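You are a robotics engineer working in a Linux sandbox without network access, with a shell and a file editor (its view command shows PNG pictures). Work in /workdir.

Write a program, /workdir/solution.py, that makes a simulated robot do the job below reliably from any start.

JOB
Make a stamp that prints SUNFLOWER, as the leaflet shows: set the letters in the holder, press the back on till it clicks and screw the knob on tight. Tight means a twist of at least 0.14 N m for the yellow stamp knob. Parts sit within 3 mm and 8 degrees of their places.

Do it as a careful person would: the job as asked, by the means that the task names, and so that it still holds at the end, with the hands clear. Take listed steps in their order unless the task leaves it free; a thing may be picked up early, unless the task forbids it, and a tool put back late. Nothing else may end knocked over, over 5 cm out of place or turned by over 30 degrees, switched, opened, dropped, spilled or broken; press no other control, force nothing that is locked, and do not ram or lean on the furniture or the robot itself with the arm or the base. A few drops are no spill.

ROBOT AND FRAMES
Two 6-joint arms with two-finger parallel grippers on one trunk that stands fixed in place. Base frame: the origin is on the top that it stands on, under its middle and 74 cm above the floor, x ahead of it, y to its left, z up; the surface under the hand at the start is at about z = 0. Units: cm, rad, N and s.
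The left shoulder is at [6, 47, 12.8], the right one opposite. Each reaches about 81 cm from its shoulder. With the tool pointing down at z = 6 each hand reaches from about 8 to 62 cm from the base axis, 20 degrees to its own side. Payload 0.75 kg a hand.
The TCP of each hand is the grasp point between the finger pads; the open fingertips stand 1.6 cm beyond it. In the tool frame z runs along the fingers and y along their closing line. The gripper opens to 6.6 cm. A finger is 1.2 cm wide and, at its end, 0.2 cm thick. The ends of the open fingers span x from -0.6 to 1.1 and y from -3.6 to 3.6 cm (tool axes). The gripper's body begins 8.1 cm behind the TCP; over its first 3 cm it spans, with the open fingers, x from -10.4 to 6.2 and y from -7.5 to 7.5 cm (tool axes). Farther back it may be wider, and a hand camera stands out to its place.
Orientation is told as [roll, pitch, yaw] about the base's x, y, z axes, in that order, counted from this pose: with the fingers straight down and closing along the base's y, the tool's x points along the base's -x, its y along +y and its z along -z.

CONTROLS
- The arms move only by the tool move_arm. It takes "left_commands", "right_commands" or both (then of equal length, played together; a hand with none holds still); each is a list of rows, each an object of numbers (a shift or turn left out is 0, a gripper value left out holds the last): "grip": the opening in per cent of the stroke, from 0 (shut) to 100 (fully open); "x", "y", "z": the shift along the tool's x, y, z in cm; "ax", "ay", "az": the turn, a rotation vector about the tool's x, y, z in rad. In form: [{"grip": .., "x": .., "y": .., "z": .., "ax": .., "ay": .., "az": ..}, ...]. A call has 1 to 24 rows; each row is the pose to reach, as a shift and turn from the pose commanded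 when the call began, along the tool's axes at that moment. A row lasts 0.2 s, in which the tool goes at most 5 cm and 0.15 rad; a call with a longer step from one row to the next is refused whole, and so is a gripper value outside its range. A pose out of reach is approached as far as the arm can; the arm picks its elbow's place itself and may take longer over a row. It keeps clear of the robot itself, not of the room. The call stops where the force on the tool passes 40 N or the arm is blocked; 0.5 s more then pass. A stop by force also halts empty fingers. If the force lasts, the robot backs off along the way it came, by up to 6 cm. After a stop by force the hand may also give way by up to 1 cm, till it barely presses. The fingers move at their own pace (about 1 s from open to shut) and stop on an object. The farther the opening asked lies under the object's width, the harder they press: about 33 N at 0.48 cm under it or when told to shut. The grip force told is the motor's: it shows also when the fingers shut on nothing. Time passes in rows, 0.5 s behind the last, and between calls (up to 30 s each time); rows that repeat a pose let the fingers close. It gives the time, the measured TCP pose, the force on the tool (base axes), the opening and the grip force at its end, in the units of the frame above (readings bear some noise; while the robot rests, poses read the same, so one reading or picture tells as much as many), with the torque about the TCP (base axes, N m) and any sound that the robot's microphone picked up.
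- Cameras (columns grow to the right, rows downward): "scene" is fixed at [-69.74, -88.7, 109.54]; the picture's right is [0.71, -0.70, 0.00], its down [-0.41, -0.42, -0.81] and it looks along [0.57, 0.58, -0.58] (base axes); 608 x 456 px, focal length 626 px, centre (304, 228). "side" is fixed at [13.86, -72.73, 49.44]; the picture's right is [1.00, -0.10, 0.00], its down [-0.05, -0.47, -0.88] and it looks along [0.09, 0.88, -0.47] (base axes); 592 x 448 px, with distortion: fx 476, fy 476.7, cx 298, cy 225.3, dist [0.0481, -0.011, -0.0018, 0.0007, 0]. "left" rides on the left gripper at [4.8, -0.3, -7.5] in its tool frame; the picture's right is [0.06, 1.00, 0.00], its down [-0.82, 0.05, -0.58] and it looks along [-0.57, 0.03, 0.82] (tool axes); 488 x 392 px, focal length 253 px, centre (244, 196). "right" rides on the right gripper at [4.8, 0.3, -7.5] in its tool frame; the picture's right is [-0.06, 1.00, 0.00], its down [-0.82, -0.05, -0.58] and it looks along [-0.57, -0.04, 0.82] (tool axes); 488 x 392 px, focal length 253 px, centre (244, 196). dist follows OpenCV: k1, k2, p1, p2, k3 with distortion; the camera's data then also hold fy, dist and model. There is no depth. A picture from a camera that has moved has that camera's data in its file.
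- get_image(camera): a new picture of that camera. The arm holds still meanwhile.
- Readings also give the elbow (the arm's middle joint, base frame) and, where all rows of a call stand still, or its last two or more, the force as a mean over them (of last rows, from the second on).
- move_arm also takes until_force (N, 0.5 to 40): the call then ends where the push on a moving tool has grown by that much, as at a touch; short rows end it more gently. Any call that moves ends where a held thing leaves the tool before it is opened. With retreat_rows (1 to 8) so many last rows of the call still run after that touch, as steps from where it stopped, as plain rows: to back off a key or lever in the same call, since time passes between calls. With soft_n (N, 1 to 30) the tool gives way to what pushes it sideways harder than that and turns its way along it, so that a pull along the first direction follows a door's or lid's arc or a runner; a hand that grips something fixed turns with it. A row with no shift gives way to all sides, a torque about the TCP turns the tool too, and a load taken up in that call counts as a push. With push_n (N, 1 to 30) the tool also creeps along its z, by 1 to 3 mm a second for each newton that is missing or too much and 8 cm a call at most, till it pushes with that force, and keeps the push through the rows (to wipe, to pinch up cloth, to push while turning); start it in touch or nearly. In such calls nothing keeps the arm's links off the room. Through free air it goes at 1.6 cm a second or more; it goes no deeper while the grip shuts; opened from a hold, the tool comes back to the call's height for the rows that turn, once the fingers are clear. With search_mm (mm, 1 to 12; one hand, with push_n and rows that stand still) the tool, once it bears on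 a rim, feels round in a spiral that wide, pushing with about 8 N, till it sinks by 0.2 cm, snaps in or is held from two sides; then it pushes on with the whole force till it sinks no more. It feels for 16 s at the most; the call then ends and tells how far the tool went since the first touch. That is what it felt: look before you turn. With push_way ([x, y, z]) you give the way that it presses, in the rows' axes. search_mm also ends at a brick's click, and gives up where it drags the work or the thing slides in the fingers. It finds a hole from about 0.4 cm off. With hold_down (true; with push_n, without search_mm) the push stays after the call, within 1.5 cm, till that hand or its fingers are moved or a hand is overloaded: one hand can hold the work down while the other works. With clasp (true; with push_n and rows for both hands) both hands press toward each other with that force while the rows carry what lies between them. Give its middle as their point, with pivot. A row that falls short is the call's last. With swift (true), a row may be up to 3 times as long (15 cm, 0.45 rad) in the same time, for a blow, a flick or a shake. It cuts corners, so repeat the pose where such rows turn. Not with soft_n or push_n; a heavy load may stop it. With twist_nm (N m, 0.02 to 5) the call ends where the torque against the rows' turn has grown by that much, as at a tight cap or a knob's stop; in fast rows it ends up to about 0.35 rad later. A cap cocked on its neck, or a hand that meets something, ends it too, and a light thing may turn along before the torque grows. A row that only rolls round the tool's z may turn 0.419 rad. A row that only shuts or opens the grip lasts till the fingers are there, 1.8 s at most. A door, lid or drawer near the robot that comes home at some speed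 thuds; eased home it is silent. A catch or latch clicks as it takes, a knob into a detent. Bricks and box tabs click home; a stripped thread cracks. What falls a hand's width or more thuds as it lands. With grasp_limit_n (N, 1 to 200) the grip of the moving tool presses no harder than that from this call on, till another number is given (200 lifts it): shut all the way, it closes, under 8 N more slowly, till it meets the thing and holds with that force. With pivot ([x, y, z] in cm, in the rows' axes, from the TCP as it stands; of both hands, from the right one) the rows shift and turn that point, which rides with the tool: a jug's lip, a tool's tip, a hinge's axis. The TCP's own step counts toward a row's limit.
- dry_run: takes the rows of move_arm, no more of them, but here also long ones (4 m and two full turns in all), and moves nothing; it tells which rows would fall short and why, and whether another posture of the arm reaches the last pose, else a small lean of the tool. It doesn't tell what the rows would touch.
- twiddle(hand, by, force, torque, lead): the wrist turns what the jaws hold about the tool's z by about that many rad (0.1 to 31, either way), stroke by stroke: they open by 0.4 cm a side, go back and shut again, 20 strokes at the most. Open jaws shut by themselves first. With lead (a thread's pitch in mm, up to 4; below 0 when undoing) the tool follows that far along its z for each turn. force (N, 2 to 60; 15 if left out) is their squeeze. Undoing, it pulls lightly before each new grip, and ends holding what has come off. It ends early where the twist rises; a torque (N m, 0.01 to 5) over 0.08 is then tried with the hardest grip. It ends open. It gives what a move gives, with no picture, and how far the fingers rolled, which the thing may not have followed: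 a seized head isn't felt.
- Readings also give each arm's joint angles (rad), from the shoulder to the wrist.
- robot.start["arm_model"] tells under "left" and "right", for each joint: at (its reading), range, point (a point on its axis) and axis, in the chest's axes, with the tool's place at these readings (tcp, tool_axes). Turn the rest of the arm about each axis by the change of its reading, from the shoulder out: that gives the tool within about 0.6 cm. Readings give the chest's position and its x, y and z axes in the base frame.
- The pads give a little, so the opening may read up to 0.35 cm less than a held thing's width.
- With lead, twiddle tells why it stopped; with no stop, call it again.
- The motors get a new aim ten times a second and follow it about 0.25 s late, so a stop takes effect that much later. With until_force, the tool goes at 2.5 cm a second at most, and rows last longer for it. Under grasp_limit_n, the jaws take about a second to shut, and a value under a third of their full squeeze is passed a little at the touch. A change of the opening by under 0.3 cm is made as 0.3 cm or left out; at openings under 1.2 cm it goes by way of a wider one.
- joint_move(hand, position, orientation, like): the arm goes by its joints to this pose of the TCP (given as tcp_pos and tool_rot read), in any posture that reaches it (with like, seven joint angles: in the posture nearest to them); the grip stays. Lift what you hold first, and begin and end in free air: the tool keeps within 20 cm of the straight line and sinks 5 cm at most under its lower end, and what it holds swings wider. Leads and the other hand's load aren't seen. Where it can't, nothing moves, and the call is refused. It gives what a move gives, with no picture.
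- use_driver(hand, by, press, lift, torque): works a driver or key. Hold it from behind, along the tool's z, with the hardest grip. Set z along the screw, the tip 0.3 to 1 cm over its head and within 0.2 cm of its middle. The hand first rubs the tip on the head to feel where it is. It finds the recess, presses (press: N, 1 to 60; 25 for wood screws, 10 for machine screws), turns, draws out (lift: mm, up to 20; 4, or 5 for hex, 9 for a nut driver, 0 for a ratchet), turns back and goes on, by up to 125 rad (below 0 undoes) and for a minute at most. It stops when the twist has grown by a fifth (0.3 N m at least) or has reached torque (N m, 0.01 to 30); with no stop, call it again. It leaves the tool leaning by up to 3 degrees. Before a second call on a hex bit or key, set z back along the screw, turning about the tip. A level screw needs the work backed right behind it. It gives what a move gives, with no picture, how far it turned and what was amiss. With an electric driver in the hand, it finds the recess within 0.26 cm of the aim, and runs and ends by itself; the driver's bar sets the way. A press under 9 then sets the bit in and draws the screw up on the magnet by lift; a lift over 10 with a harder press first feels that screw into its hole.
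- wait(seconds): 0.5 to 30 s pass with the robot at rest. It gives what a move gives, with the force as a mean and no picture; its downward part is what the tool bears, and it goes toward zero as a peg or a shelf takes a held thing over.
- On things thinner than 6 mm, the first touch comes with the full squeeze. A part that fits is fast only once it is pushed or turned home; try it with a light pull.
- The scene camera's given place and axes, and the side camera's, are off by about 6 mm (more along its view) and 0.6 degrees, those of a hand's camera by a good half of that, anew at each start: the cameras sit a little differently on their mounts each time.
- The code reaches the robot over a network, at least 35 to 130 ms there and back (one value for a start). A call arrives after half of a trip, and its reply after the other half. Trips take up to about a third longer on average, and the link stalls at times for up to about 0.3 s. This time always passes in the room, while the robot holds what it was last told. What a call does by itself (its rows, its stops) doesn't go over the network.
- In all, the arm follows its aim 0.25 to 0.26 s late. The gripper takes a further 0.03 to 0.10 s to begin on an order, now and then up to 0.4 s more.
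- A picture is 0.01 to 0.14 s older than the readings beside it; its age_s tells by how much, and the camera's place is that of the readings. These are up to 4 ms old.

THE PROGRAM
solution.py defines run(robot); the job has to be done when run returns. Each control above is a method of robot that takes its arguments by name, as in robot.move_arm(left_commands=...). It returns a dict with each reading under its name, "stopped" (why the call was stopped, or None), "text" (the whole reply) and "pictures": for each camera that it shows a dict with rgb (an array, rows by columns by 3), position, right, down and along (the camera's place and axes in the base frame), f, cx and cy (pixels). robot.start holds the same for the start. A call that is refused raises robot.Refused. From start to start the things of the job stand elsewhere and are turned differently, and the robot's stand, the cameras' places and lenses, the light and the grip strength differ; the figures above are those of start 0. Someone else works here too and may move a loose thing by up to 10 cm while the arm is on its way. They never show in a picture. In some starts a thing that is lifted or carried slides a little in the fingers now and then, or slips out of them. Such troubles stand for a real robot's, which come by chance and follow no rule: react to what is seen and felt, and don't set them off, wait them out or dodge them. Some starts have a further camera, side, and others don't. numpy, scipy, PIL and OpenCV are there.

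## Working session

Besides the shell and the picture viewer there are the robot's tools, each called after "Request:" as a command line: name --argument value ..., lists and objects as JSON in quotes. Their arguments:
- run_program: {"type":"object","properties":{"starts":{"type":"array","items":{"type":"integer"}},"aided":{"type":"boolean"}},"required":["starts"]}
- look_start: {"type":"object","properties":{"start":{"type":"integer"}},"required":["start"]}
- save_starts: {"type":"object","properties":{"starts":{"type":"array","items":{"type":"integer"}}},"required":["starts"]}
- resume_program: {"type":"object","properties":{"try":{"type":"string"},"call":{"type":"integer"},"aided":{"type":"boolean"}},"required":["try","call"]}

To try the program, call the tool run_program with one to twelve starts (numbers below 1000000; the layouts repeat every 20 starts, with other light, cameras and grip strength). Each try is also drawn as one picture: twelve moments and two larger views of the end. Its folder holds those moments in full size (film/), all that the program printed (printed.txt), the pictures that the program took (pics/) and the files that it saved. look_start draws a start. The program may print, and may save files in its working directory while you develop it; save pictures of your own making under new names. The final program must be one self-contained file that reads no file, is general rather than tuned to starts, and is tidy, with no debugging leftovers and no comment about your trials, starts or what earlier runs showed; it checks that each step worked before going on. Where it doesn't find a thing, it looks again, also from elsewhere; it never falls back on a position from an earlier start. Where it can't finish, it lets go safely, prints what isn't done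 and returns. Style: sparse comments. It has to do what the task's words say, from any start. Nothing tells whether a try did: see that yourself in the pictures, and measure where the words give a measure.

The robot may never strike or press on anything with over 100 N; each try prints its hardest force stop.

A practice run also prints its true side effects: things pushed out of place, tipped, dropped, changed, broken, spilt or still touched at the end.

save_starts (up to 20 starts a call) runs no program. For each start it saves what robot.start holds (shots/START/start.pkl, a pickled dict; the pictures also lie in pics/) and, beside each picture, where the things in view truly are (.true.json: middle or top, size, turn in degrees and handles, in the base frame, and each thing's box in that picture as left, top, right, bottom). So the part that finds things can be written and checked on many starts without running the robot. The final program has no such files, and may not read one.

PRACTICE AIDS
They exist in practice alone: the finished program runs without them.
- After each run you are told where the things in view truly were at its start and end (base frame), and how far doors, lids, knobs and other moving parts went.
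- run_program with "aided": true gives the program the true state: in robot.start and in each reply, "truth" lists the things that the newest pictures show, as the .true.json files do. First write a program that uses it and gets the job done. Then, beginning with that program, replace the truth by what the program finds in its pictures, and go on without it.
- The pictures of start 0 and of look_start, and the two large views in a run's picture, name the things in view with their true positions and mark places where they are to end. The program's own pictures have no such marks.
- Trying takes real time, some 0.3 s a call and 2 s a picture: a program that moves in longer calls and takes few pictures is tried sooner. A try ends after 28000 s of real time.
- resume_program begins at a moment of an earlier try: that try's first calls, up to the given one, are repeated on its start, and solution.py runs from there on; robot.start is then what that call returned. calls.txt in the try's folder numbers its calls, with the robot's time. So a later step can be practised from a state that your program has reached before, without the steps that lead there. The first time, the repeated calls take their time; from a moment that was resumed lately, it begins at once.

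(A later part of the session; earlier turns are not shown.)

```bash
cd /workdir; wc -l src/*; cat mk.sh; cat src/a_geom.py src/b_shapes.py src/c_models.py
```

```text
  138 src/a_geom.py
  128 src/b_shapes.py
  124 src/c_models.py
  244 src/d_vision.py
  220 src/e_arm.py
  204 src/f_find.py
  224 src/g_world.py
  161 src/h_plan.py
  418 src/i_job.py
 1861 total
#!/bin/bash
cd /workdir; python tmp/build.py src/[a-i]_*.py "$@" && python -c "import ast;ast.parse(open('solution.py').read())" && wc -l solution.py
"""Assembles the SUNFLOWER word stamp. Units: cm, rad, N, s."""
import contextlib
import functools
import itertools
from collections import Counter, namedtuple

import cv2
import numpy as np
from numpy.linalg import norm
from scipy.spatial import ConvexHull
from scipy.spatial.transform import Rotation

DEG = np.pi / 180
EX, EY, EZ = np.eye(3)


# ---------------------------------------------------------------- geometry

def turn(v):
    return cv2.Rodrigues(np.asarray(v, float))[0]


def rotvec(R):
    return Rotation.from_matrix(R).as_rotvec()


def pose(p=(0, 0, 0), R=None):
    T = np.eye(4)
    T[:3, 3] = p
    if R is not None:
        T[:3, :3] = R
    return T


def spin(v):
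    return pose(R=turn(v))


def inv(T):
    return pose(-T[:3, :3].T @ T[:3, 3], T[:3, :3].T)


def apply(T, X):
    return np.asarray(X, float) @ T[:3, :3].T + T[:3, 3]


def nudge(T, d):
    """T shifted and turned by the six numbers d, along its own axes."""
    return T @ pose(d[:3], turn(d[3:]))


def turns(vectors):
    T = np.tile(np.eye(4), (len(vectors), 1, 1))
    T[:, :3, :3] = Rotation.from_rotvec(vectors).as_matrix()
    return T


def nudges(d):
    T = turns(d[:, 3:])
    T[:, :3, 3] = d[:, :3]
    return T


def adjoint(T):
    """Takes nudges along the axes of T to the frame in which T is given."""
    R = T[:3, :3]
    return np.block([[R, np.cross(T[:3, 3], R.T).T], [0 * R, R]])


def gap(A, B):
    """The six numbers that nudge A into B."""
    D = inv(A) @ B
    return np.r_[D[:3, 3], rotvec(D[:3, :3])]


def raised(T, dz):
    return pose((0, 0, dz)) @ T


def unit(v):
    return v / np.maximum(norm(v, axis=-1, keepdims=True), 1e-12)


def wrap(a):
    return (a + np.pi) % (2 * np.pi) - np.pi


def heading(T):
    return np.arctan2(T[1, 0], T[0, 0])


def flat(x, y, z, yaw):
    return pose((x, y, z), turn(yaw * EZ))


DOWN = np.diag([-1.0, 1.0, -1.0])


def tool_at(p, yaw, tilt=0):
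    return pose(p, turn(yaw * EZ) @ DOWN @ turn(tilt * EY))


# -------------------------------------------------------------- kinematics

UPPER_ARM = np.array([5.955, 0.0, 30.0])
FOREARM, HAND = 30.0, 19.98
JOINT_AXES = (EZ, EY, EY, EZ, EY, EZ)
JOINT_LINKS = (0 * EZ, UPPER_ARM, FOREARM * EZ, 0 * EZ, 0 * EZ, HAND * EZ)
JOINT_LOW = np.array([-1.34, -1.81, 0.4, -3.05, 0.15, -3.05])
JOINT_HIGH = np.array([1.34, 1.22, 3.1, 3.05, 2.0, 3.05])


def chain(q):
    """Joint points, joint axes and tool pose, from the shoulder."""
    p, R, points, axes = np.zeros(3), np.eye(3), [], []
    for angle, axis, link in zip(q, JOINT_AXES, JOINT_LINKS):
        points.append(p)
        axes.append(R @ axis)
        R = R @ turn(angle * axis)
        p = p + R @ link
    return np.array(points), np.array(axes), pose(p, R)


def forward(q):
    return chain(q)[2]


def inverse(T):
    """Joint angles for many tool poses given from the shoulder; the elbow is straight where they are too far."""
    w = T[:, :3, 3] - HAND * T[:, :3, 2]
    upper, bend = norm(UPPER_ARM), np.arctan2(UPPER_ARM[0], UPPER_ARM[2])
    elbow = np.arccos(np.clip(((w * w).sum(1) - upper ** 2 - FOREARM ** 2) / (2 * upper * FOREARM), -1, 1))
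    waist = np.arctan2(w[:, 1], w[:, 0])
    lift = (np.arctan2(norm(w[:, :2], axis=1), w[:, 2])
            - np.arctan2(FOREARM * np.sin(elbow), upper + FOREARM * np.cos(elbow)))
    W = turns(np.outer(-lift - elbow, EY)) @ turns(np.outer(-waist, EZ)) @ T
    return np.c_[waist, lift - bend, elbow + bend, np.arctan2(W[:, 1, 2], W[:, 0, 2]),
                 np.arccos(np.clip(W[:, 2, 2], -1, 1)), np.arctan2(W[:, 2, 1], -W[:, 2, 0])]


# ------------------------------------------------------------------ shapes

MAT, WOOD, DARK, WHITE, YELLOW, RED, BROWN, ANY = range(8)


def corners(x, y, z):
    return np.array(list(itertools.product(x, y, z)), float)


def block(cx, cy, sx, sy, z0, z1):
    return corners((cx - sx / 2, cx + sx / 2), (cy - sy / 2, cy + sy / 2), (z0, z1))


def lathe(cx, cy, profile, sides=16):
    a = np.arange(sides) * 2 * np.pi / sides
    return np.array([(cx + r * np.cos(t), cy + r * np.sin(t), z) for r, z in profile for t in a])


def spread(a, b, step):
    n = max(1, int(norm(b - a) / step))
    return a + (b - a) * ((np.arange(n) + 0.5) / n)[:, None]


class Shape:
    """Convex solids (vertices, stuff), with points strewn along their edges and printed lines."""

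    def __init__(self, solids, lines=(), step=0.08):
        self.solids = solids
        self.stuff = np.array([stuff for _, stuff in solids])
        self.vertices = np.vstack([v for v, _ in solids])
        self.middle = (self.vertices.min(0) + self.vertices.max(0)) / 2
        self.radius = norm(self.vertices - self.middle, axis=1).max()
        self.centres = np.array([(v.min(0) + v.max(0)) / 2 for v, _ in solids])
        self.radii = np.array([norm(v - c, axis=1).max() for (v, _), c in zip(solids, self.centres)])
        faces, edges = [], [(np.array(a, float), np.array(b, float), EZ, EZ, -1) for a, b in lines]
        for i, (v, _) in enumerate(solids):
            hull = ConvexHull(v)
            eq = hull.equations
            faces.append(eq[np.unique(eq.round(5) + 0.0, axis=0, return_index=True)[1]])
            for f, others in enumerate(hull.neighbors):
                for g in others:
                    if f < g and eq[f, :3] @ eq[g, :3] < 0.9999:
                        a, b = np.intersect1d(hull.simplices[f], hull.simplices[g])
                        edges.append((v[a], v[b], eq[f, :3], eq[g, :3], i))
        most = max(map(len, faces))
        self.planes = np.array([np.r_[f, np.repeat(f[:1], most - len(f), 0)] for f in faces])
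        rows = []
        for a, b, n1, n2, owner in edges:
            p = spread(a, b, step if norm(b - a) < 100 else 200)
            to_end = np.minimum(norm(p - a, axis=1), norm(p - b, axis=1))
            if owner >= 0 and len(faces[owner]) > 12:
                to_end[:] = 9
            rows.append(np.c_[p, to_end, np.tile(np.r_[(b - a) / len(p), n1, n2, owner], (len(p), 1))])
        rows = np.vstack(rows)
        self.points, self.to_end, self.steps = rows[:, :3], rows[:, 3], rows[:, 4:7]
        self.n1, self.n2, self.owner = rows[:, 7:10], rows[:, 10:13], rows[:, 13].astype(int)
        self.frame = np.r_[self.vertices, self.centres, self.points[::int(0.3 / step) + 1]]

    def cast(self, origin, rays):
        """First hits of rays: which rays, their depth, the solid and the face's normal."""
        c = self.centres - origin
        along = unit(rays) @ c.T
        ray, solid = np.nonzero((c * c).sum(1) - np.maximum(along, 0) ** 2 < self.radii ** 2)
        height = (self.planes[..., :3] @ origin + self.planes[..., 3])[solid]
        slope = np.einsum('npk,nk->np', self.planes[solid, :, :3], rays[ray])
        t = -height / np.where(slope == 0, 1e-12, slope)
        enter = np.where(slope < 0, t, -np.inf)
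        face, depth = enter.argmax(1), enter.max(1)
        hit = np.nonzero((depth > 0) & (depth < np.where(slope >= 0, t, np.inf).min(1)))[0]
        hit = hit[np.argsort(depth[hit])]
        hit = hit[np.unique(ray[hit], return_index=True)[1]]
        return ray[hit], depth[hit], solid[hit], self.planes[solid[hit], face[hit], :3]

    def distance(self, points):
        """A lower bound of each point's distance from the shape, negative inside it."""
        out = norm(points[:, None] - self.centres, axis=2) - self.radii
        i, s = np.nonzero(out < 3)
        inside = np.einsum('npk,nk->np', self.planes[s, :, :3], points[i]) + self.planes[s, :, 3]
        out[i, s] = np.maximum(out[i, s], inside.max(1))
        return out.min(1)


class Thing:
    """A shape at the pose T. A resting one is known to stand or lie flat on its support."""

    def __init__(self, shape, T, resting=True):
        self.shape, self.T, self.resting = shape, T, resting
        self.doubt = np.zeros((6, 6))
        self.ink = np.zeros((len(GLYPHS), 4))
        self.nearest, self.inspections, self.fitted = np.inf, 0, False

    def middle(self):
        return apply(self.T, self.shape.middle)

    def heights(self):
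        return apply(self.T, self.shape.vertices)[:, 2]

    def distance(self, other):
        """A lower bound of the distance from another thing, negative where they overlap."""
        apart = norm(self.middle() - other.middle()) - self.shape.radius - other.shape.radius
        if apart > 3:
            return apart
        D = inv(other.T) @ self.T
        return min(other.shape.distance(apply(D, self.shape.frame)).min(),
                   self.shape.distance(apply(inv(D), other.shape.vertices)).min())

    def drift(self, shift, angle):
        """Covariance of a nudge that leaves the thing on its support."""
        R = np.kron(np.eye(2), self.T[:3, :3])
        held = 0.03 if self.resting else 0.5
        return R.T @ np.diag(np.r_[shift, shift, held * shift, np.array([held, held, 1]) * angle * DEG] ** 2) @ R

    def expect(self, T, slide=0):
        """Takes the thing to rest at T, give or take a slide along its z."""
        self.T, self.resting, self.doubt = T, True, np.diag(np.r_[slide * EZ, 0 * EZ] ** 2)

    def lead(self, letter):
        """By how much the peg's print suits this letter better than any other."""
        i = list(GLYPHS).index(letter)
        return self.ink[i].max() - np.delete(self.ink, i, 0).max()

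    def reads(self, letter):
        """Whether the peg surely bears the letter, with its frame the right way round."""
        ink = self.ink[list(GLYPHS).index(letter)]
        others = ink[1::2] if letter in HALF_TURN_ALIKE else ink[1:]
        return self.lead(letter) > SURE and ink[0] - others.max() > SURE


# ------------------------------------------------------------------ models
# All places are in the board's frame: origin on the table under its middle, axes like the robot's.

WORD, HALF_TURN_ALIKE = 'SUNFLOWER', 'SNO'
SURE = 4.0
MAT_TOP = 0.89
BOARD_SIZE = (32.0, 72.0)
HOLDER_HOME = pose((-7.5, 0, 0))
SLOT_Y = [1.75 * (4 - i) for i in range(len(WORD))]
SLOT_WIDTH, RIM_Z, POST_Z, PIN_Z, PIN_Y = 1.56, 3.51, 5.52, 6.53, 9.2
PEG_WIDTH, PEG_LENGTH, NECK_LENGTH = 1.49, 4.3, 0.91
BACK_WIDTH, BACK_THICKNESS, STUD_TOP, KNOB_HEIGHT, KNOB_WIDTH = 2.56, 1.2, 2.1, 3.5, 3.18
STUD_FOOT = POST_Z + BACK_THICKNESS
RACKS = list(itertools.product((-10, -3), (-21.5, 21.5)))
RACK_HOLES, RACK_Z, REST_Z, SEATED_Z = (-4.5, 0, 4.5), 2.0, 1.68, 1.2


def arc(x, y, rx, ry, start, end):
    return [(x + rx * np.cos(a), y + ry * np.sin(a)) for a in np.linspace(start, end, 16) * DEG]


GLYPHS = {
    'S': [arc(0, 0.52, 0.8, 0.52, 15, 265) + arc(0, -0.52, 0.87, 0.53, 85, -170)],
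    'U': [[(-0.82, 1.05)] + arc(0, -0.3, 0.82, 0.75, 180, 360) + [(0.82, 1.05)]],
    'N': [[(-0.82, -1.05), (-0.82, 1.05), (-0.7, 1.05), (0.7, -1.05), (0.82, -1.05), (0.82, 1.05)]],
    'F': [[(-0.6, -1.05), (-0.6, 1), (0.85, 1)], [(-0.6, -0.1), (0.8, -0.1)]],
    'L': [[(-0.6, 1.05), (-0.6, -1), (0.85, -1)]],
    'O': [arc(0, 0, 1, 1.05, 0, 180) + arc(0, 0, 1, 1.05, 180, 360)],
    'W': [[(-1.38, 1.05), (-0.75, -1.05), (0, 1), (0.75, -1.05), (1.38, 1.05)]],
    'E': [[(0.8, 1), (-0.72, 1), (-0.72, -1), (0.85, -1)], [(-0.72, 0), (0.7, 0)]],
    'R': [[(-0.85, -1.05), (-0.85, 1)] + arc(0.2, 0.44, 0.62, 0.56, 90, -90) + [(-0.85, -0.12)],
          [(0.2, -0.15), (0.88, -1.05)]],
    'A': [[(-0.92, -1.05), (-0.08, 1.03), (0.08, 1.03), (0.92, -1.05)], [(-0.6, -0.42), (0.6, -0.42)]],
    'D': [[(-0.82, -1), (-0.82, 1)] + arc(0, 0, 0.92, 1, 90, -90) + [(-0.82, -1)]],
    'Y': [[(-0.82, 1.05), (0, -0.15), (0.82, 1.05)], [(0, -0.15), (0, -1.05)]],
}


def comb(x, y, width, length, holes, hole, z, stuff):
    """A bar along y with square holes through it."""
    solids = [(corners((x + s * hole / 2, x + s * width / 2), (y - length / 2, y + length / 2), z), stuff)
              for s in (-1, 1)]
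    ys = [-length / 2] + [h + s * hole / 2 for h in sorted(holes) for s in (-1, 1)] + [length / 2]
    return solids + [(corners((x - hole / 2, x + hole / 2), (y + a, y + b), z), stuff)
                     for a, b in zip(ys[::2], ys[1::2])]


def make_board():
    solids = [(block(0, 0, 400, 400, -1, 0), WOOD), (block(0, 0, *BOARD_SIZE, 0, MAT_TOP - 0.1), WOOD),
              (block(0, 0, *BOARD_SIZE, MAT_TOP - 0.1, MAT_TOP), MAT)]
    for x, y in RACKS:
        solids += comb(x, y, 2.8, 12.6, RACK_HOLES, 1.26, (MAT_TOP, RACK_Z), BROWN)
    solids += [(block(3, y, 0.8, 2, MAT_TOP, REST_Z), WOOD) for y in (-2.5, 10.5)]
    for s in (-1, 1):
        solids.append((corners((-9.6, -5.4), (s * 10.06, s * 11), (MAT_TOP, 2.68)), WOOD))
        solids += [(corners(x, (s * 8.2, s * 10.06), (MAT_TOP, 2.68)), WOOD) for x in ((-9.6, -8.86), (-6.14, -5.4))]
    grid = ([((x, -34, 0.9), (x, 34, 0.9)) for x in range(-14, 15, 2)]
            + [((-14, y, 0.9), (14, y, 0.9)) for y in range(-34, 35, 2)])
    return Shape(solids, grid, step=0.12)


def make_holder():
    solids = comb(0, 0, 2.6, 16.86, SLOT_Y, SLOT_WIDTH, (1.72, RIM_Z), DARK)
    for s in (-1, 1):
        solids.append((corners((-1.3, 1.3), (s * 8.43, s * 10), (1.72, POST_Z)), DARK))
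        solids.append((lathe(0, s * PIN_Y, [(0.33, POST_Z), (0.33, PIN_Z - 0.2), (0.15, PIN_Z)], 12), ANY))
    return Shape(solids)


def make_finger(s):
    """A finger in the tool's frame when the grip is shut; s is its side."""
    blade = np.array([(0.79, 0, 1.6), (0.79, 0.2, 1.6), (-0.18, 0, 1.58), (-0.18, 0.2, 1.58),
                      (1.92, 0.6, -4.0), (1.92, 2.64, -4.0), (-2.62, 0.68, -5.1), (-2.62, 2.9, -5.1)])
    root = corners((-3, 2.3), (0.6, 3.3), (-4.25, -8.1))
    return Shape([(blade * [1, s, 1], DARK), (root * [1, s, 1], ANY)])


def finger_outline(s):
    lines = (((0.85, 0.32, 1.32), (1.81, 2.4, -3.44)), ((-0.3, 0.03, 1.25), (-2.38, 0.61, -4.43)),
             ((0.6, 0, 1.596), (0.0, 0, 1.584)))
    return [np.array(line) * [1, s, 1] for line in lines]


BOARD, HOLDER = make_board(), make_holder()
FITTINGS = Shape(BOARD.solids[3:], step=1)
PEG = Shape([(block(0, 0, PEG_WIDTH, PEG_WIDTH, NECK_LENGTH, PEG_LENGTH - 0.01), WOOD),
             (block(0, 0, PEG_WIDTH, PEG_WIDTH, PEG_LENGTH - 0.01, PEG_LENGTH), WHITE),
             (block(0, 0, 1.1, 1.1, 0.21, NECK_LENGTH), WOOD), (block(0, 0, 1.08, 1.08, 0, 0.21), RED)])
BACK = Shape([(block(0, 0, BACK_WIDTH, 19.98, 0, BACK_THICKNESS), BROWN),
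              (lathe(0, 0, [(0.25, BACK_THICKNESS), (0.25, STUD_TOP - 0.2), (0.19, STUD_TOP)], 12), YELLOW)])
KNOB = Shape([(lathe(0, 0, [(1.59, 1.76), (1.59, 3.0), (1.25, 3.4), (0.5, KNOB_HEIGHT)], 24), YELLOW),
              (lathe(0, 0, [(0.9, 0), (0.9, 1.76)], 24), ANY)])
STAMP = Shape(HOLDER.solids + [(v + POST_Z * EZ, stuff) for v, stuff in BACK.solids]
              + [(block(0, 0, PEG_WIDTH, 2 * SLOT_Y[0] + PEG_WIDTH, RIM_Z, POST_Z), WOOD)])
FINGERS = {s: make_finger(s) for s in (-1, 1)}
PALM = Shape([(corners(*box), DARK) for box in (
    ((-2.6, 2.6), (-7.5, 7.5), (-11.5, -8.1)), ((2.6, 6.2), (-1.5, 1.5), (-10, -6.8)),
    ((-11, -2.6), (-2.6, 2.6), (-14, -8.3)), ((-3.5, 3.5), (-3.5, 3.5), (-24, -11.5)))], step=1.5)
LEAFLET = Shape([(np.vstack([corners((17.1, 37), (-21.5, 21.5), [0]), corners([32.4], (-21.5, 21.5), [27])]), ANY)], step=9)
TRUNK = Shape([(lathe(0, 0, [(5.6, 0), (5.6, 5.5), (4, 11)]), ANY),
               (np.vstack([lathe(-1.3, 0, [(2.2, 10)]), lathe(-17, 0, [(2.2, 60)])]), ANY)], step=9)


def fingers_at(tool, width):
    return [Thing(shape, tool @ pose((0, s * width / 2, 0))) for s, shape in FINGERS.items()]


def ground(p):
    return MAT_TOP * (abs(p[..., :2]) < np.array(BOARD_SIZE) / 2).all(-1)


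SEATS = {PEG: np.r_[[(x, y + dy, RACK_Z - NECK_LENGTH) for x, y in RACKS for dy in RACK_HOLES],
                    apply(HOLDER_HOME, [(0, y, SEATED_Z) for y in SLOT_Y])],
         KNOB: apply(HOLDER_HOME, [(0, 0, STUD_FOOT + 0.35)])}


def footing(p, seats):
    """The height at which a part stands at these places."""
    height = ground(p)
    for seat in seats:
        height = np.where(norm(p[..., :2] - seat[:2], axis=-1) < 0.5, seat[2], height)
    return height
```

```bash
cd /workdir; cat src/e_arm.py
```

```text
# -------------------------------------------------------------------- arms

STROKE = 6.6
JOINT_STEP = np.array([0.07, 0.06, 0.09, 0.12, 0.12, 0.13])
JOINT_STIFFNESS = np.array([360, 360, 400, 140, 140, 140])


class Setback(Exception):
    """A step went wrong; another attempt may put it right."""


def fit_mount(view, width):
    """The camera's pose in the tool's frame, from the outlines of the fingers."""
    points, runs = [], []
    for s in FINGERS:
        for a, b in finger_outline(s):
            p = spread(a, b, 0.2) + (0, s * width / 2, 0)
            points.append(p)
            runs.append(p + 0.01 * (b - a))
    points, runs = np.vstack(points), np.vstack(runs)
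    prior, info, hand = view.T, sigmas(0.35, 0.35), Thing(None, np.eye(4))
    uv = view.project(points)[0]
    across = unit(view.project(runs)[0] - uv)[:, ::-1] * [1, -1]
    across[view.cast(uv + 1.5 * across, fingers_at(np.eye(4), width))[1] >= 0] *= -1
    shifts = corners(np.arange(-12, 13) / 10, np.arange(-12, 13) / 10, np.arange(-6, 7) / 4)
    uv = view.project(points - shifts[:, None] @ prior[:3, :3].T)[0]
    dark = cv2.GaussianBlur(view.suits[..., DARK] - 0.3 * view.rgb.mean(2) / 100, (0, 0), 1.5)
    score = (sample(dark, uv - 3 * across) - sample(dark, uv + 3 * across)).clip(-0.5, 0.5).sum(1)
    view.T = prior @ pose(shifts[np.argmax(score - 2 * (shifts ** 2).sum(1))])
    n = len(points)
    edges = Edges(points, across, np.tile((DARK, ANY), (n, 1)), np.ones(n), np.zeros(n, bool))
    for reach in (5, 3, 2, 2):
        marks = find_marks(view, hand, pick(edges, view.inside(view.project(points)[0], 6)), reach)
        for band in np.geomspace(1.5 * reach, 0.5 * reach, 5):
            residual, J, _ = misfit(view, hand, marks)
            w = trust(residual, marks, band)
            view.T = nudge(view.T, np.linalg.solve(J.T * w @ J + info, info @ gap(view.T, prior) - J.T @ (w * residual)))
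    return view.T


class Arm:
    """One arm. Poses are true ones in the board's frame; the readings' errors are learnt from pictures."""

    def __init__(self, robot, side, base):
        self.robot, self.side = robot, side
        self.sign = 1 if side == 'left' else -1
        self.shoulder = pose((6, 47 * self.sign, 12.8))
        self.stand = base @ self.shoulder
        self.errors = np.zeros(9)
        self.doubt = np.diag(np.r_[[0.025] * 3, [0.05] * 3, 1.5, 1.5, 0.3] ** 2)
        self.rest = np.zeros(6)
        self.drag = np.zeros((6, 2))
        self.drag_doubt = np.array([np.diag(v) ** 2.0 for v in ((1, 1), (8, 5), (4, 2), (1, 1), (2, 1), (1, 1))])
        self.read(robot.start)
        self.aim = self.shoulder @ forward(self.q)
        self.synced, self.clicked = False, False
        self.load, self.grip, self.grip_seen = None, None, False
        view = View(robot.start['pictures'][side])
        view.T = inv(self.aim) @ view.told
        self.mount = fit_mount(view, self.width)
        view.fingers = fingers_at(inv(self.mount), STROKE)
        self.lens, self.window = view, cv2.blur(cv2.erode(contours(view)[..., 3], np.ones((21, 21))), (9, 9))

    def read(self, reply):
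        """Takes the joint readings, sharpened by the finer reading of the TCP."""
        s = -self.sign
        q = np.array(reply[self.side + '_joint angles'])[[0, 1, 3, 4, 5, 6]] * [s, 1, 1, s, 1, s]
        points, axes, T = chain(q)
        J = np.cross(axes, T[:3, 3] - points).T
        miss = reply[self.side + '_tcp_pos'] - self.shoulder[:3, 3] - T[:3, 3]
        self.q = q + J.T @ np.linalg.solve(J @ J.T + 25 ** 2 * np.eye(3), miss)
        self.width, self.reply = reply[self.side + '_width'], reply

    def modelled(self, q, errors):
        return pose(errors[6:]) @ self.stand @ forward(q + errors[:6])

    def tool(self, q=None):
        return nudge(self.modelled(self.q if q is None else q, self.errors), self.rest)

    def solve(self, poses):
        """The readings at which the tool is at the poses, and how far these are inside the joints' ranges."""
        q = inverse(inv(self.stand) @ pose(-self.errors[6:]) @ poses @ inv(nudge(np.eye(4), self.rest)))
        q -= self.errors[:6]
        return q, (np.minimum(q - JOINT_LOW, JOINT_HIGH - q) * [3, 1, 1, 1, 1, 1]).min(1)

    def joints(self, T):
        q, slack = self.solve(T[None])
        if slack[0] < 0:
            raise Setback('a pose is out of reach')
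        return q[0]

    def learn(self, camera, predicted, J, covariance, for_good):
        if for_good:
            gain = self.doubt @ J.T @ np.linalg.inv(covariance)
            self.errors = self.errors + gain @ gap(predicted, camera)
            self.doubt = self.doubt - gain @ J @ self.doubt
        self.rest = gap(self.modelled(self.q, self.errors), camera @ inv(self.mount))

    def expected_camera(self):
        """The camera's pose, its derivative by the errors and its covariance."""
        T = self.modelled(self.q, self.errors) @ self.mount
        J = np.array([gap(T, self.modelled(self.q, self.errors + 1e-5 * e) @ self.mount) for e in np.eye(9)]).T / 1e-5
        return T, J, J @ self.doubt @ J.T + np.linalg.inv(sigmas(0.12, 0.3))

    def lead(self, q, way):
        """The order that brings the joints to q against sag and friction, moving in the given directions."""
        far = norm(forward(q)[:2, 3]) - 45
        sag = np.array([0, 20 + 0.65 * far, 6.7, 0, -0.5, 0])
        friction = np.array([3.2, 20 + 0.33 * far, 7.5, 2.5, 3.3, 4])
        return q + (way * (friction + self.drag[:, 1]) - sag - self.drag[:, 0]) / 1000

    def learn_drag(self, before, q):
        for j in np.nonzero(abs(q - before) > 0.02)[0]:
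            h, doubt = np.array([1, -np.sign(q[j] - before[j])]), self.drag_doubt[j]
            gain = doubt @ h / (h @ doubt @ h + 4)
            self.drag[j] += gain * np.clip(1000 * (self.q[j] - q[j]), -12, 12)
            doubt += 0.03 * np.eye(2) - np.outer(gain, h @ doubt)

    def play(self, poses, grip=None, **options):
        """One call through poses given as the robot reads them. Returns why it stopped, if it did."""
        rows = [dict(zip(('x', 'y', 'z', 'ax', 'ay', 'az'), gap(self.aim, T).tolist())) for T in poses]
        if grip is not None:
            rows[0]['grip'] = float(np.clip(100 * grip / STROKE, 0, 100))
        try:
            self.read(self.robot.move_arm(**{self.side + '_commands': rows}, **options))
        except self.robot.Refused as refusal:
            raise Setback(f'a move was refused: {refusal}') from None
        self.clicked |= 'snap' in self.reply['text'] or 'click' in self.reply['text']
        halted = 'commanded pose is now' in self.reply['text']
        self.aim = self.shoulder @ forward(self.q) if halted else poses[-1]
        self.synced &= not (halted or self.reply['stopped'])
        return self.reply['stopped']

    def order(self, orders, grip=None):
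        poses, last = [], self.aim
        for q in orders:
            T = self.shoulder @ forward(q)
            d = gap(last, T)
            n = int(max(norm(d[:3]) / 4.8, norm(d[3:]) / 0.145)) + 1
            poses += [nudge(last, d * (i + 1) / n) for i in range(n)]
            last = T
        for i in range(0, len(poses), 24):
            if self.play(poses[i:i + 24], grip):
                raise Setback(self.reply['stopped'])

    def follow(self, path, grip=None, hold=0, extra=0):
        """Moves through joint readings, leading each joint by its friction."""
        orders, last = [], self.q
        for q in path:
            way = np.clip((q - last) / 0.0015, -1, 1)
            if not orders and len(path) > 1:
                orders.append(self.lead(last, way))
            orders.append(self.lead(q, way) + extra)
            last = np.where(abs(way) == 1, q, last)
        self.order(orders + orders[-1:] * hold, grip)

    def sync(self):
        """Rises a little by an absolute order, after which the commanded pose is known exactly."""
        aim = raised(self.shoulder @ forward(self.lead(self.q, 0)), 0.5)
        angles = Rotation.from_matrix(aim[:3, :3] @ DOWN).as_euler('xyz')
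        with contextlib.suppress(self.robot.Refused):
            self.read(self.robot.joint_move(hand=self.side, position=aim[:3, 3].tolist(), orientation=angles.tolist()))
            self.aim, self.synced = aim, True

    def swing(self, path, grip=None):
        before = self.q if len(path) < 5 else path[-5]
        self.follow(path, grip)
        self.learn_drag(before, path[-1])

    def line(self, *goals, step=1.5, hold=0):
        start, path = self.tool(), []
        for T in goals:
            d = gap(start, T)
            n = int(max(norm(d[:3]) / step, norm(d[3:]) / 0.1)) + 1
            path += [self.joints(nudge(start, d * t)) for t in eased(n)]
            start = T
        self.follow(path, hold=hold)

    def settle(self, T, across=0.06, upward=0.15, tries=4):
        q, extra = self.joints(T), np.zeros(6)
        for _ in range(tries):
            miss = T[:3, 3] - self.tool()[:3, 3]
            if norm(miss[:2]) < across and abs(miss[2]) < upward:
                break
            wanted = q - self.q
            self.follow([q], extra=extra * (extra * wanted > 0))
            extra = np.clip(0.6 * (q - self.q), -0.005, 0.005) * (wanted * (q - self.q) > 0) * [0, 1, 1, 0, 0, 0]

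    def shut(self, force=200):
        self.play([self.aim], 0, grasp_limit_n=force)

    def open(self, width):
        for _ in range(3):
            self.play([self.aim], width)
            if self.width > width - 0.3:
                return
        raise Setback('the fingers do not open')

    def wrench(self):
        return np.r_[self.reply[self.side + '_ft_force'], self.reply[self.side + '_ft_torque']]

    def bear(self, force):
        """Changes the order so that the tool presses straight down with about that force."""
        points, axes, T = chain(self.q)
        J = np.c_[np.cross(axes, T[:3, 3] - points) / 100, axes]
        excess = J @ (self.wrench() - np.r_[force * EZ, 0 * EZ])
        ordered = inverse((inv(self.shoulder) @ self.aim)[None])[0]
        self.order([ordered + np.clip(excess / JOINT_STIFFNESS, -0.02, 0.02)] * 3)

    def roll(self, angle, sink=0, step=0.4, **options):
        n = int(abs(angle) / step) + 1
        return self.play([nudge(self.aim, np.r_[0, 0, sink, 0, 0, angle] * (i + 1) / n) for i in range(n)], **options)


def eased(n):
    """Fractions of a way in about n steps, the first and last ones shorter."""
    steps = np.r_[0.5, np.ones(n - 1), 0.5, 0.25] if n > 1 else np.array([2.0, 1.0])
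    return np.cumsum(steps) / steps.sum()
```

```bash
cd /workdir; cat src/h_plan.py; cat tmp/hook.py
```

```text
# ---------------------------------------------------------------- planning

LIFT = 7.0
QUARTERS = np.arange(4) * np.pi / 2
TWELFTHS = np.arange(12) * np.pi / 6
Grasp = namedtuple('Grasp', 'T width cost final')


def make_grasps():
    """Per shape: tool poses in its frame, its width there, and whether it can be fitted when so held."""
    def at(z, yaw, tilt, depth, aside=-0.3):
        return tool_at(z * EZ, yaw, tilt * DEG) @ pose((aside, 0, depth - 1.6))

    tilts = range(-135, 136, 15)
    pegs = [Grasp(at(3.35 if abs(tilt) < 60 else 3, yaw, tilt, depth), PEG_WIDTH, 0.5 - depth,
                  abs(np.sin(yaw)) > 0.9 and -30 <= tilt <= 15)
            for yaw, tilt, depth in itertools.product(QUARTERS, tilts, (0.5, 0.25, 0))]
    pegs += [Grasp(pose((0, 0, PEG_LENGTH / 2)) @ spin(yaw * EZ) @ spin(side * np.pi / 2 * EX) @ at(0, flip, 0, 0.45),
                   PEG_LENGTH, 2, False) for yaw, side, flip in itertools.product(QUARTERS, [1], (0, np.pi))]
    backs = [Grasp(pose((0, y, 0)) @ at(0.3, yaw, tilt, depth), BACK_WIDTH, abs(y) + 20 * depth ** 2,
                   y == 0 and abs(tilt) < 20)
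             for yaw, tilt, depth, y in itertools.product(QUARTERS[1::2], range(-30, 31, 15), (0, -0.15, -0.35), (0, -2, 2))]
    knobs = [Grasp(at(2.4, yaw, tilt, depth, 0), KNOB_WIDTH, 1.1 - depth, tilt == 0)
             for yaw, tilt, depth in itertools.product(TWELFTHS, tilts, (1.1, 0.6))]
    return {PEG: pegs, BACK: backs, KNOB: knobs}


GRASPS = make_grasps()
HAND_POINTS = np.vstack([f.vertices + (0, s * 1.5, 0) for s, f in FINGERS.items()] + [PALM.vertices])


def strain(arm, tools, exact=False):
    """How awkward the tool poses are for the arm; infinite where it cannot reach them and lift from them."""
    q, slack = arm.solve(tools)
    slack = np.minimum(slack, arm.solve(raised(tools, LIFT))[1])
    pitch = np.arcsin(tools[:, 2, 0].clip(-1, 1))
    cost = ((pitch + 10 * DEG) / (30 * DEG)) ** 2 + 8 * tools[:, 2, 1] ** 2 + 12 * np.maximum(0.3 - slack, 0)
    stretch = 30 * np.maximum(1.05 - q[:, 2], 0) * exact
    return np.where(slack > 0.06, cost + stretch + 0.1 * abs(q[:, 5]), np.inf)


def clearance(world, arm, tool, width, part):
    """The room left around the hand, beyond the margins that its body needs."""
    others = [t for t in world.things() if t is not part]
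    fingers, palm = fingers_at(tool, width), Thing(PALM, tool)
    return min(min(f.distance(t) for f in fingers for t in others),
               min(palm.distance(t) for t in others) - 0.6,
               min(p.distance(t) for p in fingers + [palm] for t in world.furniture(arm)) - 1.2)


def room(world, part, T):
    """How far the part, put down at T, would be from all else."""
    others = [Thing(FITTINGS, np.eye(4))] + [t for t in world.things()[1:] if t is not part]
    return min(Thing(part.shape, T).distance(t) for t in others)


def stopovers(world, part, around=(0, 0), count=24):
    """Free poses on the mat, standing and lying, at which a part may be put down."""
    lying = spin(np.pi / 2 * EY)
    stances = [np.eye(4)] if part.shape is BACK else [np.eye(4), lying] + [lying @ spin(np.pi / 2 * EZ)] * (part.shape is PEG)
    poses = []
    for _ in range(40 * count):
        x, y = np.clip(around + world.rng.normal(size=2) * (7, 10), (-13, -33), (11, 33))
        for stance in stances if len(poses) % 4 == 0 else stances[:1]:
            T = spin(world.rng.uniform(0, 2 * np.pi) * EZ) @ stance
            T[:3, 3] = (x, y, MAT_TOP) - apply(T, part.shape.middle) * (1, 1, 0) - apply(T, part.shape.vertices)[:, 2].min() * EZ
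            if room(world, part, T) > 2.5:
                poses.append(T)
        if len(poses) >= 8 * count:
            break
    return poses


def plan(world, part, targets):
    """The first leg of the cheapest way to a target: the arm, the grasp, and a stopover or the target's index."""
    found = cheapest(world, part, [], targets)
    if not found or found[0] > 6:
        found = cheapest(world, part, stopovers(world, part), targets) or found
    return found and found[1:]


def cheapest(world, part, stops, targets):
    grasps, poses = GRASPS[part.shape], np.array([part.T] + stops + targets)
    first = 1 + len(stops)
    tools = poses[:, None] @ np.array([g.T for g in grasps])
    low = tools[..., 2, :3] @ HAND_POINTS.T + tools[..., 2, 3:]
    usable = (tools[..., 2, 2] < -0.45) & (low.min(2) > ground(tools[..., :3, 3]) - 0.3)
    usable[first:] &= [g.final for g in grasps]
    cost = np.full(usable.shape + (2,), np.inf)
    for a, arm in enumerate(world.arms):
        cost[usable, a] = strain(arm, tools[usable], np.nonzero(usable)[0] >= first)
    cost[:first] += np.array([g.cost for g in grasps])[:, None]
    cost[1:first] += 3 * (poses[1:first, 2, 2] < 0.9)[:, None, None]
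    checked = set()
    for _ in range(400):
        # Per number of legs left: the cost of arriving anywhere with each grasp and arm, and of going on from there.
        arrivals, left = [], np.where(np.arange(len(poses)) < first, np.inf, 0)
        for _ in range(3 if stops else 1):
            arrivals.append(cost + left[:, None, None])
            left = np.minimum(left, (cost + arrivals[-1].min(0)).min((1, 2)) + 3)
        if np.isinf(left[0]):
            return None
        at, legs = 0, []
        while at < first:
            arrival = arrivals.pop()
            g, a = np.unravel_index((cost[at] + arrival.min(0)).argmin(), cost.shape[1:])
            legs.append((at, arrival[:, g, a].argmin(), g, a))
            at = legs[-1][1]
        fresh = {(p, g, a) for *ends, g, a in legs for p in ends} - checked
        if not fresh:
            _, to, g, a = legs[0]
            return left[0], world.arms[a], grasps[g], poses[to] if to < first else None, to - first
        checked |= fresh
        for p, g, a in fresh:
            free = clearance(world, world.arms[a], tools[p, g], grasps[g].width + 0.7, part)
            cost[p, g, a] += 6 * max(0.3 - free, 0) if free > 0.08 else np.inf
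    return None


def route(world, arm, goal):
    """Joint readings from here to the goal, bowed upward or outward as far as it takes to pass clear."""
    held = [(arm.load.shape, arm.grip)] if arm.load else []
    bodies = [(f.shape, f.T) for f in fingers_at(np.eye(4), arm.width)] + [(PALM, np.eye(4))] + held
    points = np.vstack([apply(T, shape.vertices) for shape, T in bodies])
    floor = min(world.ceiling(), *(apply(arm.tool(q), points)[:, 2].min() for q in (arm.q, goal))) - 0.3
    middle = (arm.q + goal) / 2
    inward = unit(np.array([-5, 25 * arm.sign, 0]) - arm.tool(middle)[:3, 3] * (1, 1, 0))
    for up, aside in sorted(itertools.product((0, 2, 5, 9, 14), (0, 5, 10, 18)), key=sum):
        q, slack = arm.solve((pose(up * EZ + aside * inward) @ arm.tool(middle))[None])
        bow = wrap(q[0] - middle) if up or aside else np.zeros(6)
        t = eased(int(np.max((abs(goal - arm.q) + 2.5 * abs(bow)) / JOINT_STEP)) + 1)[:, None]
        path = arm.q + (goal - arm.q) * t + 4 * t * (1 - t) * bow
        tools = [arm.tool(q) for q in path]
        if ((path > JOINT_LOW).all() and (path < JOINT_HIGH).all() or not (up or aside)) \
                and min(apply(T, points)[:, 2].min() for T in tools) > floor \
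                and all(Thing(shape, tool @ T).distance(t) > 1 for tool in tools[1:-2:2] for shape, T in bodies
                        for t in world.furniture(arm)):
            return list(path)
    return None


def viewpoints(world, points, normals, weights, near):
    """Arms and joint readings from which the points show well, best first, with what they would gain."""
    rng, n, found = world.rng, 1500, []
    for arm in world.arms:
        tools = (turns(rng.uniform(-np.pi, np.pi, (n, 1)) * EZ) @ pose(R=DOWN)
                 @ turns((rng.normal(size=(n, 3)) * (10, 18, 0)).clip(-40, 40) * DEG))
        rays = unit(np.c_[rng.uniform(-0.5, 0.5, n), rng.uniform(-0.6, 0, n), np.ones(n)])
        seen = apply(arm.mount, rays * near * rng.uniform(0.6, 0.95, (n, 1)))
        aims = points[rng.choice(len(points), n, p=weights / weights.sum())]
        tools[:, :3, 3] = aims - np.einsum('nij,nj->ni', tools[:, :3, :3], seen)
        q, slack = arm.solve(tools)
        good = (slack > 0.1) & ((tools[:, 2, :3] @ HAND_POINTS.T).min(1) + tools[:, 2, 3] > world.ceiling() + 0.5)
        gain = sight(arm, tools[good] @ arm.mount, points, normals, near) @ weights
        rows = (abs(q[good] - arm.q) / JOINT_STEP).max(1)
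        found += [(g / (1 + r / 60), g, arm, T) for g, r, T in zip(gain, rows, tools[good])]
    for _, gain, arm, T in sorted(found, key=lambda entry: -entry[0])[:200]:
        if clearance(world, arm, T, STROKE, None) > 1:
            yield gain, arm, T


import pickle,time,sys,traceback
LOG=[]; OUT=open('log.txt','w'); NOW=[0.,0]; TR={}; T0=time.time()
def say(*a): print(f'{NOW[0]:6.1f} c{NOW[1]}',*[np.round(x,2).tolist() if isinstance(x,(np.ndarray,float)) else x for x in a],file=OUT,flush=True)
def truth(reply): return {t['name']:t for t in reply.get('truth',[])} if not isinstance(reply.get('truth'),dict) else {t['name']:t for t in reply['truth']['things']}
class Spy:
    def __init__(s,r): s.r=r; s.start=r.start; s.Refused=r.Refused; s.f=open('texts.txt','w'); TR.update(truth(r.start))
    def __getattr__(s,k):
        def call(**a):
            r=getattr(s.r,k)(**a); NOW[1]+=1; NOW[0]=r.get('time',NOW[0]) or NOW[0]; TR.update(truth(r)); s.last=r
            t=[l for l in r['text'].split('\n') if not l.startswith(('left_','right_','chest','left joints','right joints'))]
            side='left' if 'left_commands' in a or a.get('hand')=='left' else 'right'
            print(NOW[1],k,side if k!='get_image' else '',{x:(len(y) if 'commands' in x else y) for x,y in a.items() if x not in('position','orientation')},*([r[side+x] for x in('_tcp_pos','_ft_force','_ft_torque','_width')] if k!='get_image' else []),' | '.join(t)[:400],file=s.f,flush=True)
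            if len(t)>1 and k!='get_image': say('   !!',' | '.join(t[1:])[:200])
            return r
        return call
KIND={PEG:'peg',BACK:'back',KNOB:'knob',HOLDER:'holder',STAMP:'stamp',BOARD:'board'}
def label(p):
    if p.shape is not PEG: return KIND[p.shape]
    l=list(GLYPHS)[p.ink.max(1).argmax()]; return l if p.reads(l) else l.lower()+'?'
def offset():
    return np.r_[TR['stamp board']['centre'][:2],0] if 'stamp board' in TR else None
def err(p):
    B=offset()
    if B is None: return ''
    d,n=min((norm(np.array(t['centre'])-B-p.middle()),n) for n,t in TR.items() if KIND[p.shape] in n) if any(KIND[p.shape] in n for n in TR) else (99,'')
    return f'/{n[7] if p.shape is PEG else ""}{d*10:.0f}'
def mm(d): return (d*[10,10,10,1000,1000,1000]).round(1)
def wrapm(cls,name,before=None,after=None):
    f=getattr(cls,name) if isinstance(cls,type) else cls[name]
    def g(*a,**k):
        if before: before(*a,**k)
        r=f(*a,**k)
        if after: after(r,*a,**k)
        return r
    if isinstance(cls,type): setattr(cls,name,g)
    else: cls[name]=g
SH={}
_look=World.look
def look(self,arm,picture=None):
    picture=picture or self.robot.get_image(camera=arm.side)['pictures'][arm.side]; before=arm.tool(); SH.clear(); old=list(self.parts); t=time.process_time()
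    state=pickle.dumps(([(KIND[p.shape],{k:v for k,v in vars(p).items() if k!='shape'},p is arm.load) for p in self.parts],{k:v for k,v in vars(arm).items() if k not in('robot','lens','window','load','reply')},self.holder.T,KIND[self.holder.shape]))
    v=_look(self,arm,picture)
    say('look',len(LOG),arm.side[0],f'{time.process_time()-t:.1f}s',SH.get('cam'),'mv',mm(gap(before,arm.tool()))[:3],' '.join(f"{'+' if p not in old else ''}{label(p)}{'' if p.resting else '~'}{'*' if p is arm.load else ''}:{SH.get(id(p),0):.2f}{err(p)}" for p in self.parts if id(p) in SH or p not in old),*[f'LOST {label(p)}:{SH.get(id(p),0):.2f}{err(p)}' for p in old if p not in self.parts])
    LOG.append(dict(side=arm.side,tag=str(NOW[1]),pic=dict(picture,rgb=cv2.imencode('.png',picture['rgb'])[1]),T=v.T,w=arm.width,mount=arm.mount,truth=dict(TR),things=[(KIND[p.shape],p.T) for p in self.things()],labels=[label(p) for p in self.parts],B=offset(),state=state))
    return v
World.look=look
wrapm(World,'refit',after=lambda r,s,v,p,*a:SH.update({id(p):r[0]}))
def _al(r,movers,*a):
    if isinstance(movers[0][0],View): SH['cam']=f'{r[1][0,0]:.2f}/{r[1][0,1]:.0f} h{r[1][1,1]:.0f}'
wrapm(globals(),'align',after=_al)
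wrapm(globals(),'plan',before=lambda *a:SH.update(t=time.process_time()),after=lambda r,w,p,t:r and say('PLAN',label(p),p.middle(),f'up{p.T[2,2]:.2f}',r[0].side,'pitch',np.arcsin((p.T@r[1].T)[2,0])/DEG,'cost',r[1].cost,'final' if r[2] is None else ('stop',r[2][:3,3].round(1).tolist(),round(r[2][2,2],2)),f"{time.process_time()-SH['t']:.1f}s"))
for n in('set_letter','press_back','screw_knob','inspect','scan','put_down','tighten','start_knob'):
    wrapm(Job,n,before=lambda s,*a,n=n:say('>>',n,*[label(x) if isinstance(x,Thing) else x for x in a if not isinstance(x,(Arm,np.ndarray))]))
def _rel(tag):
    def f(r,s,arm,target,*a):
        if arm.load: say('  ',tag,mm(gap(target(),arm.tool()@arm.grip)),arm.wrench()[:3])
    return f
wrapm(Job,'lower',after=_rel('lower')); wrapm(Job,'feel_in',before=lambda *a:_rel('before')(None,*a),after=_rel('felt'))
wrapm(Job,'pick',after=lambda r,s,arm,p,g,l:say('   picked',arm.width,mm(gap(g.T,inv(arm.grip)))))
wrapm(Arm,'bear',after=lambda r,a,f:say('   bear',f,a.wrench(),a.tool()[:3,3]))
wrapm(Arm,'roll',after=lambda r,a,*x,**k:say('   roll',x[0],a.q[5],a.wrench(),a.width,a.tool()[:3,3]))
def _init(self,*a):
    Exception.__init__(self,*a); say('SETBACK',*a,[f.name for f in traceback.extract_stack()[-5:-1]]); BACKS.append(f'{NOW[0]:.0f}:{a[0][:28]}')
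BACKS=[]; Setback.__init__=_init
_run=run
import builtins
def print(*a,**k):
    if not str(a[0]).startswith('Setback'): builtins.print(*a,**k)
def run(robot):
    try: _run(Spy(robot))
    finally:
        pickle.dump(LOG,open('log.pkl','wb')); print(f't{NOW[0]:.0f} real{time.time()-T0:.0f} cpu{time.process_time():.0f} looks{len(LOG)}',BACKS[:12])
```

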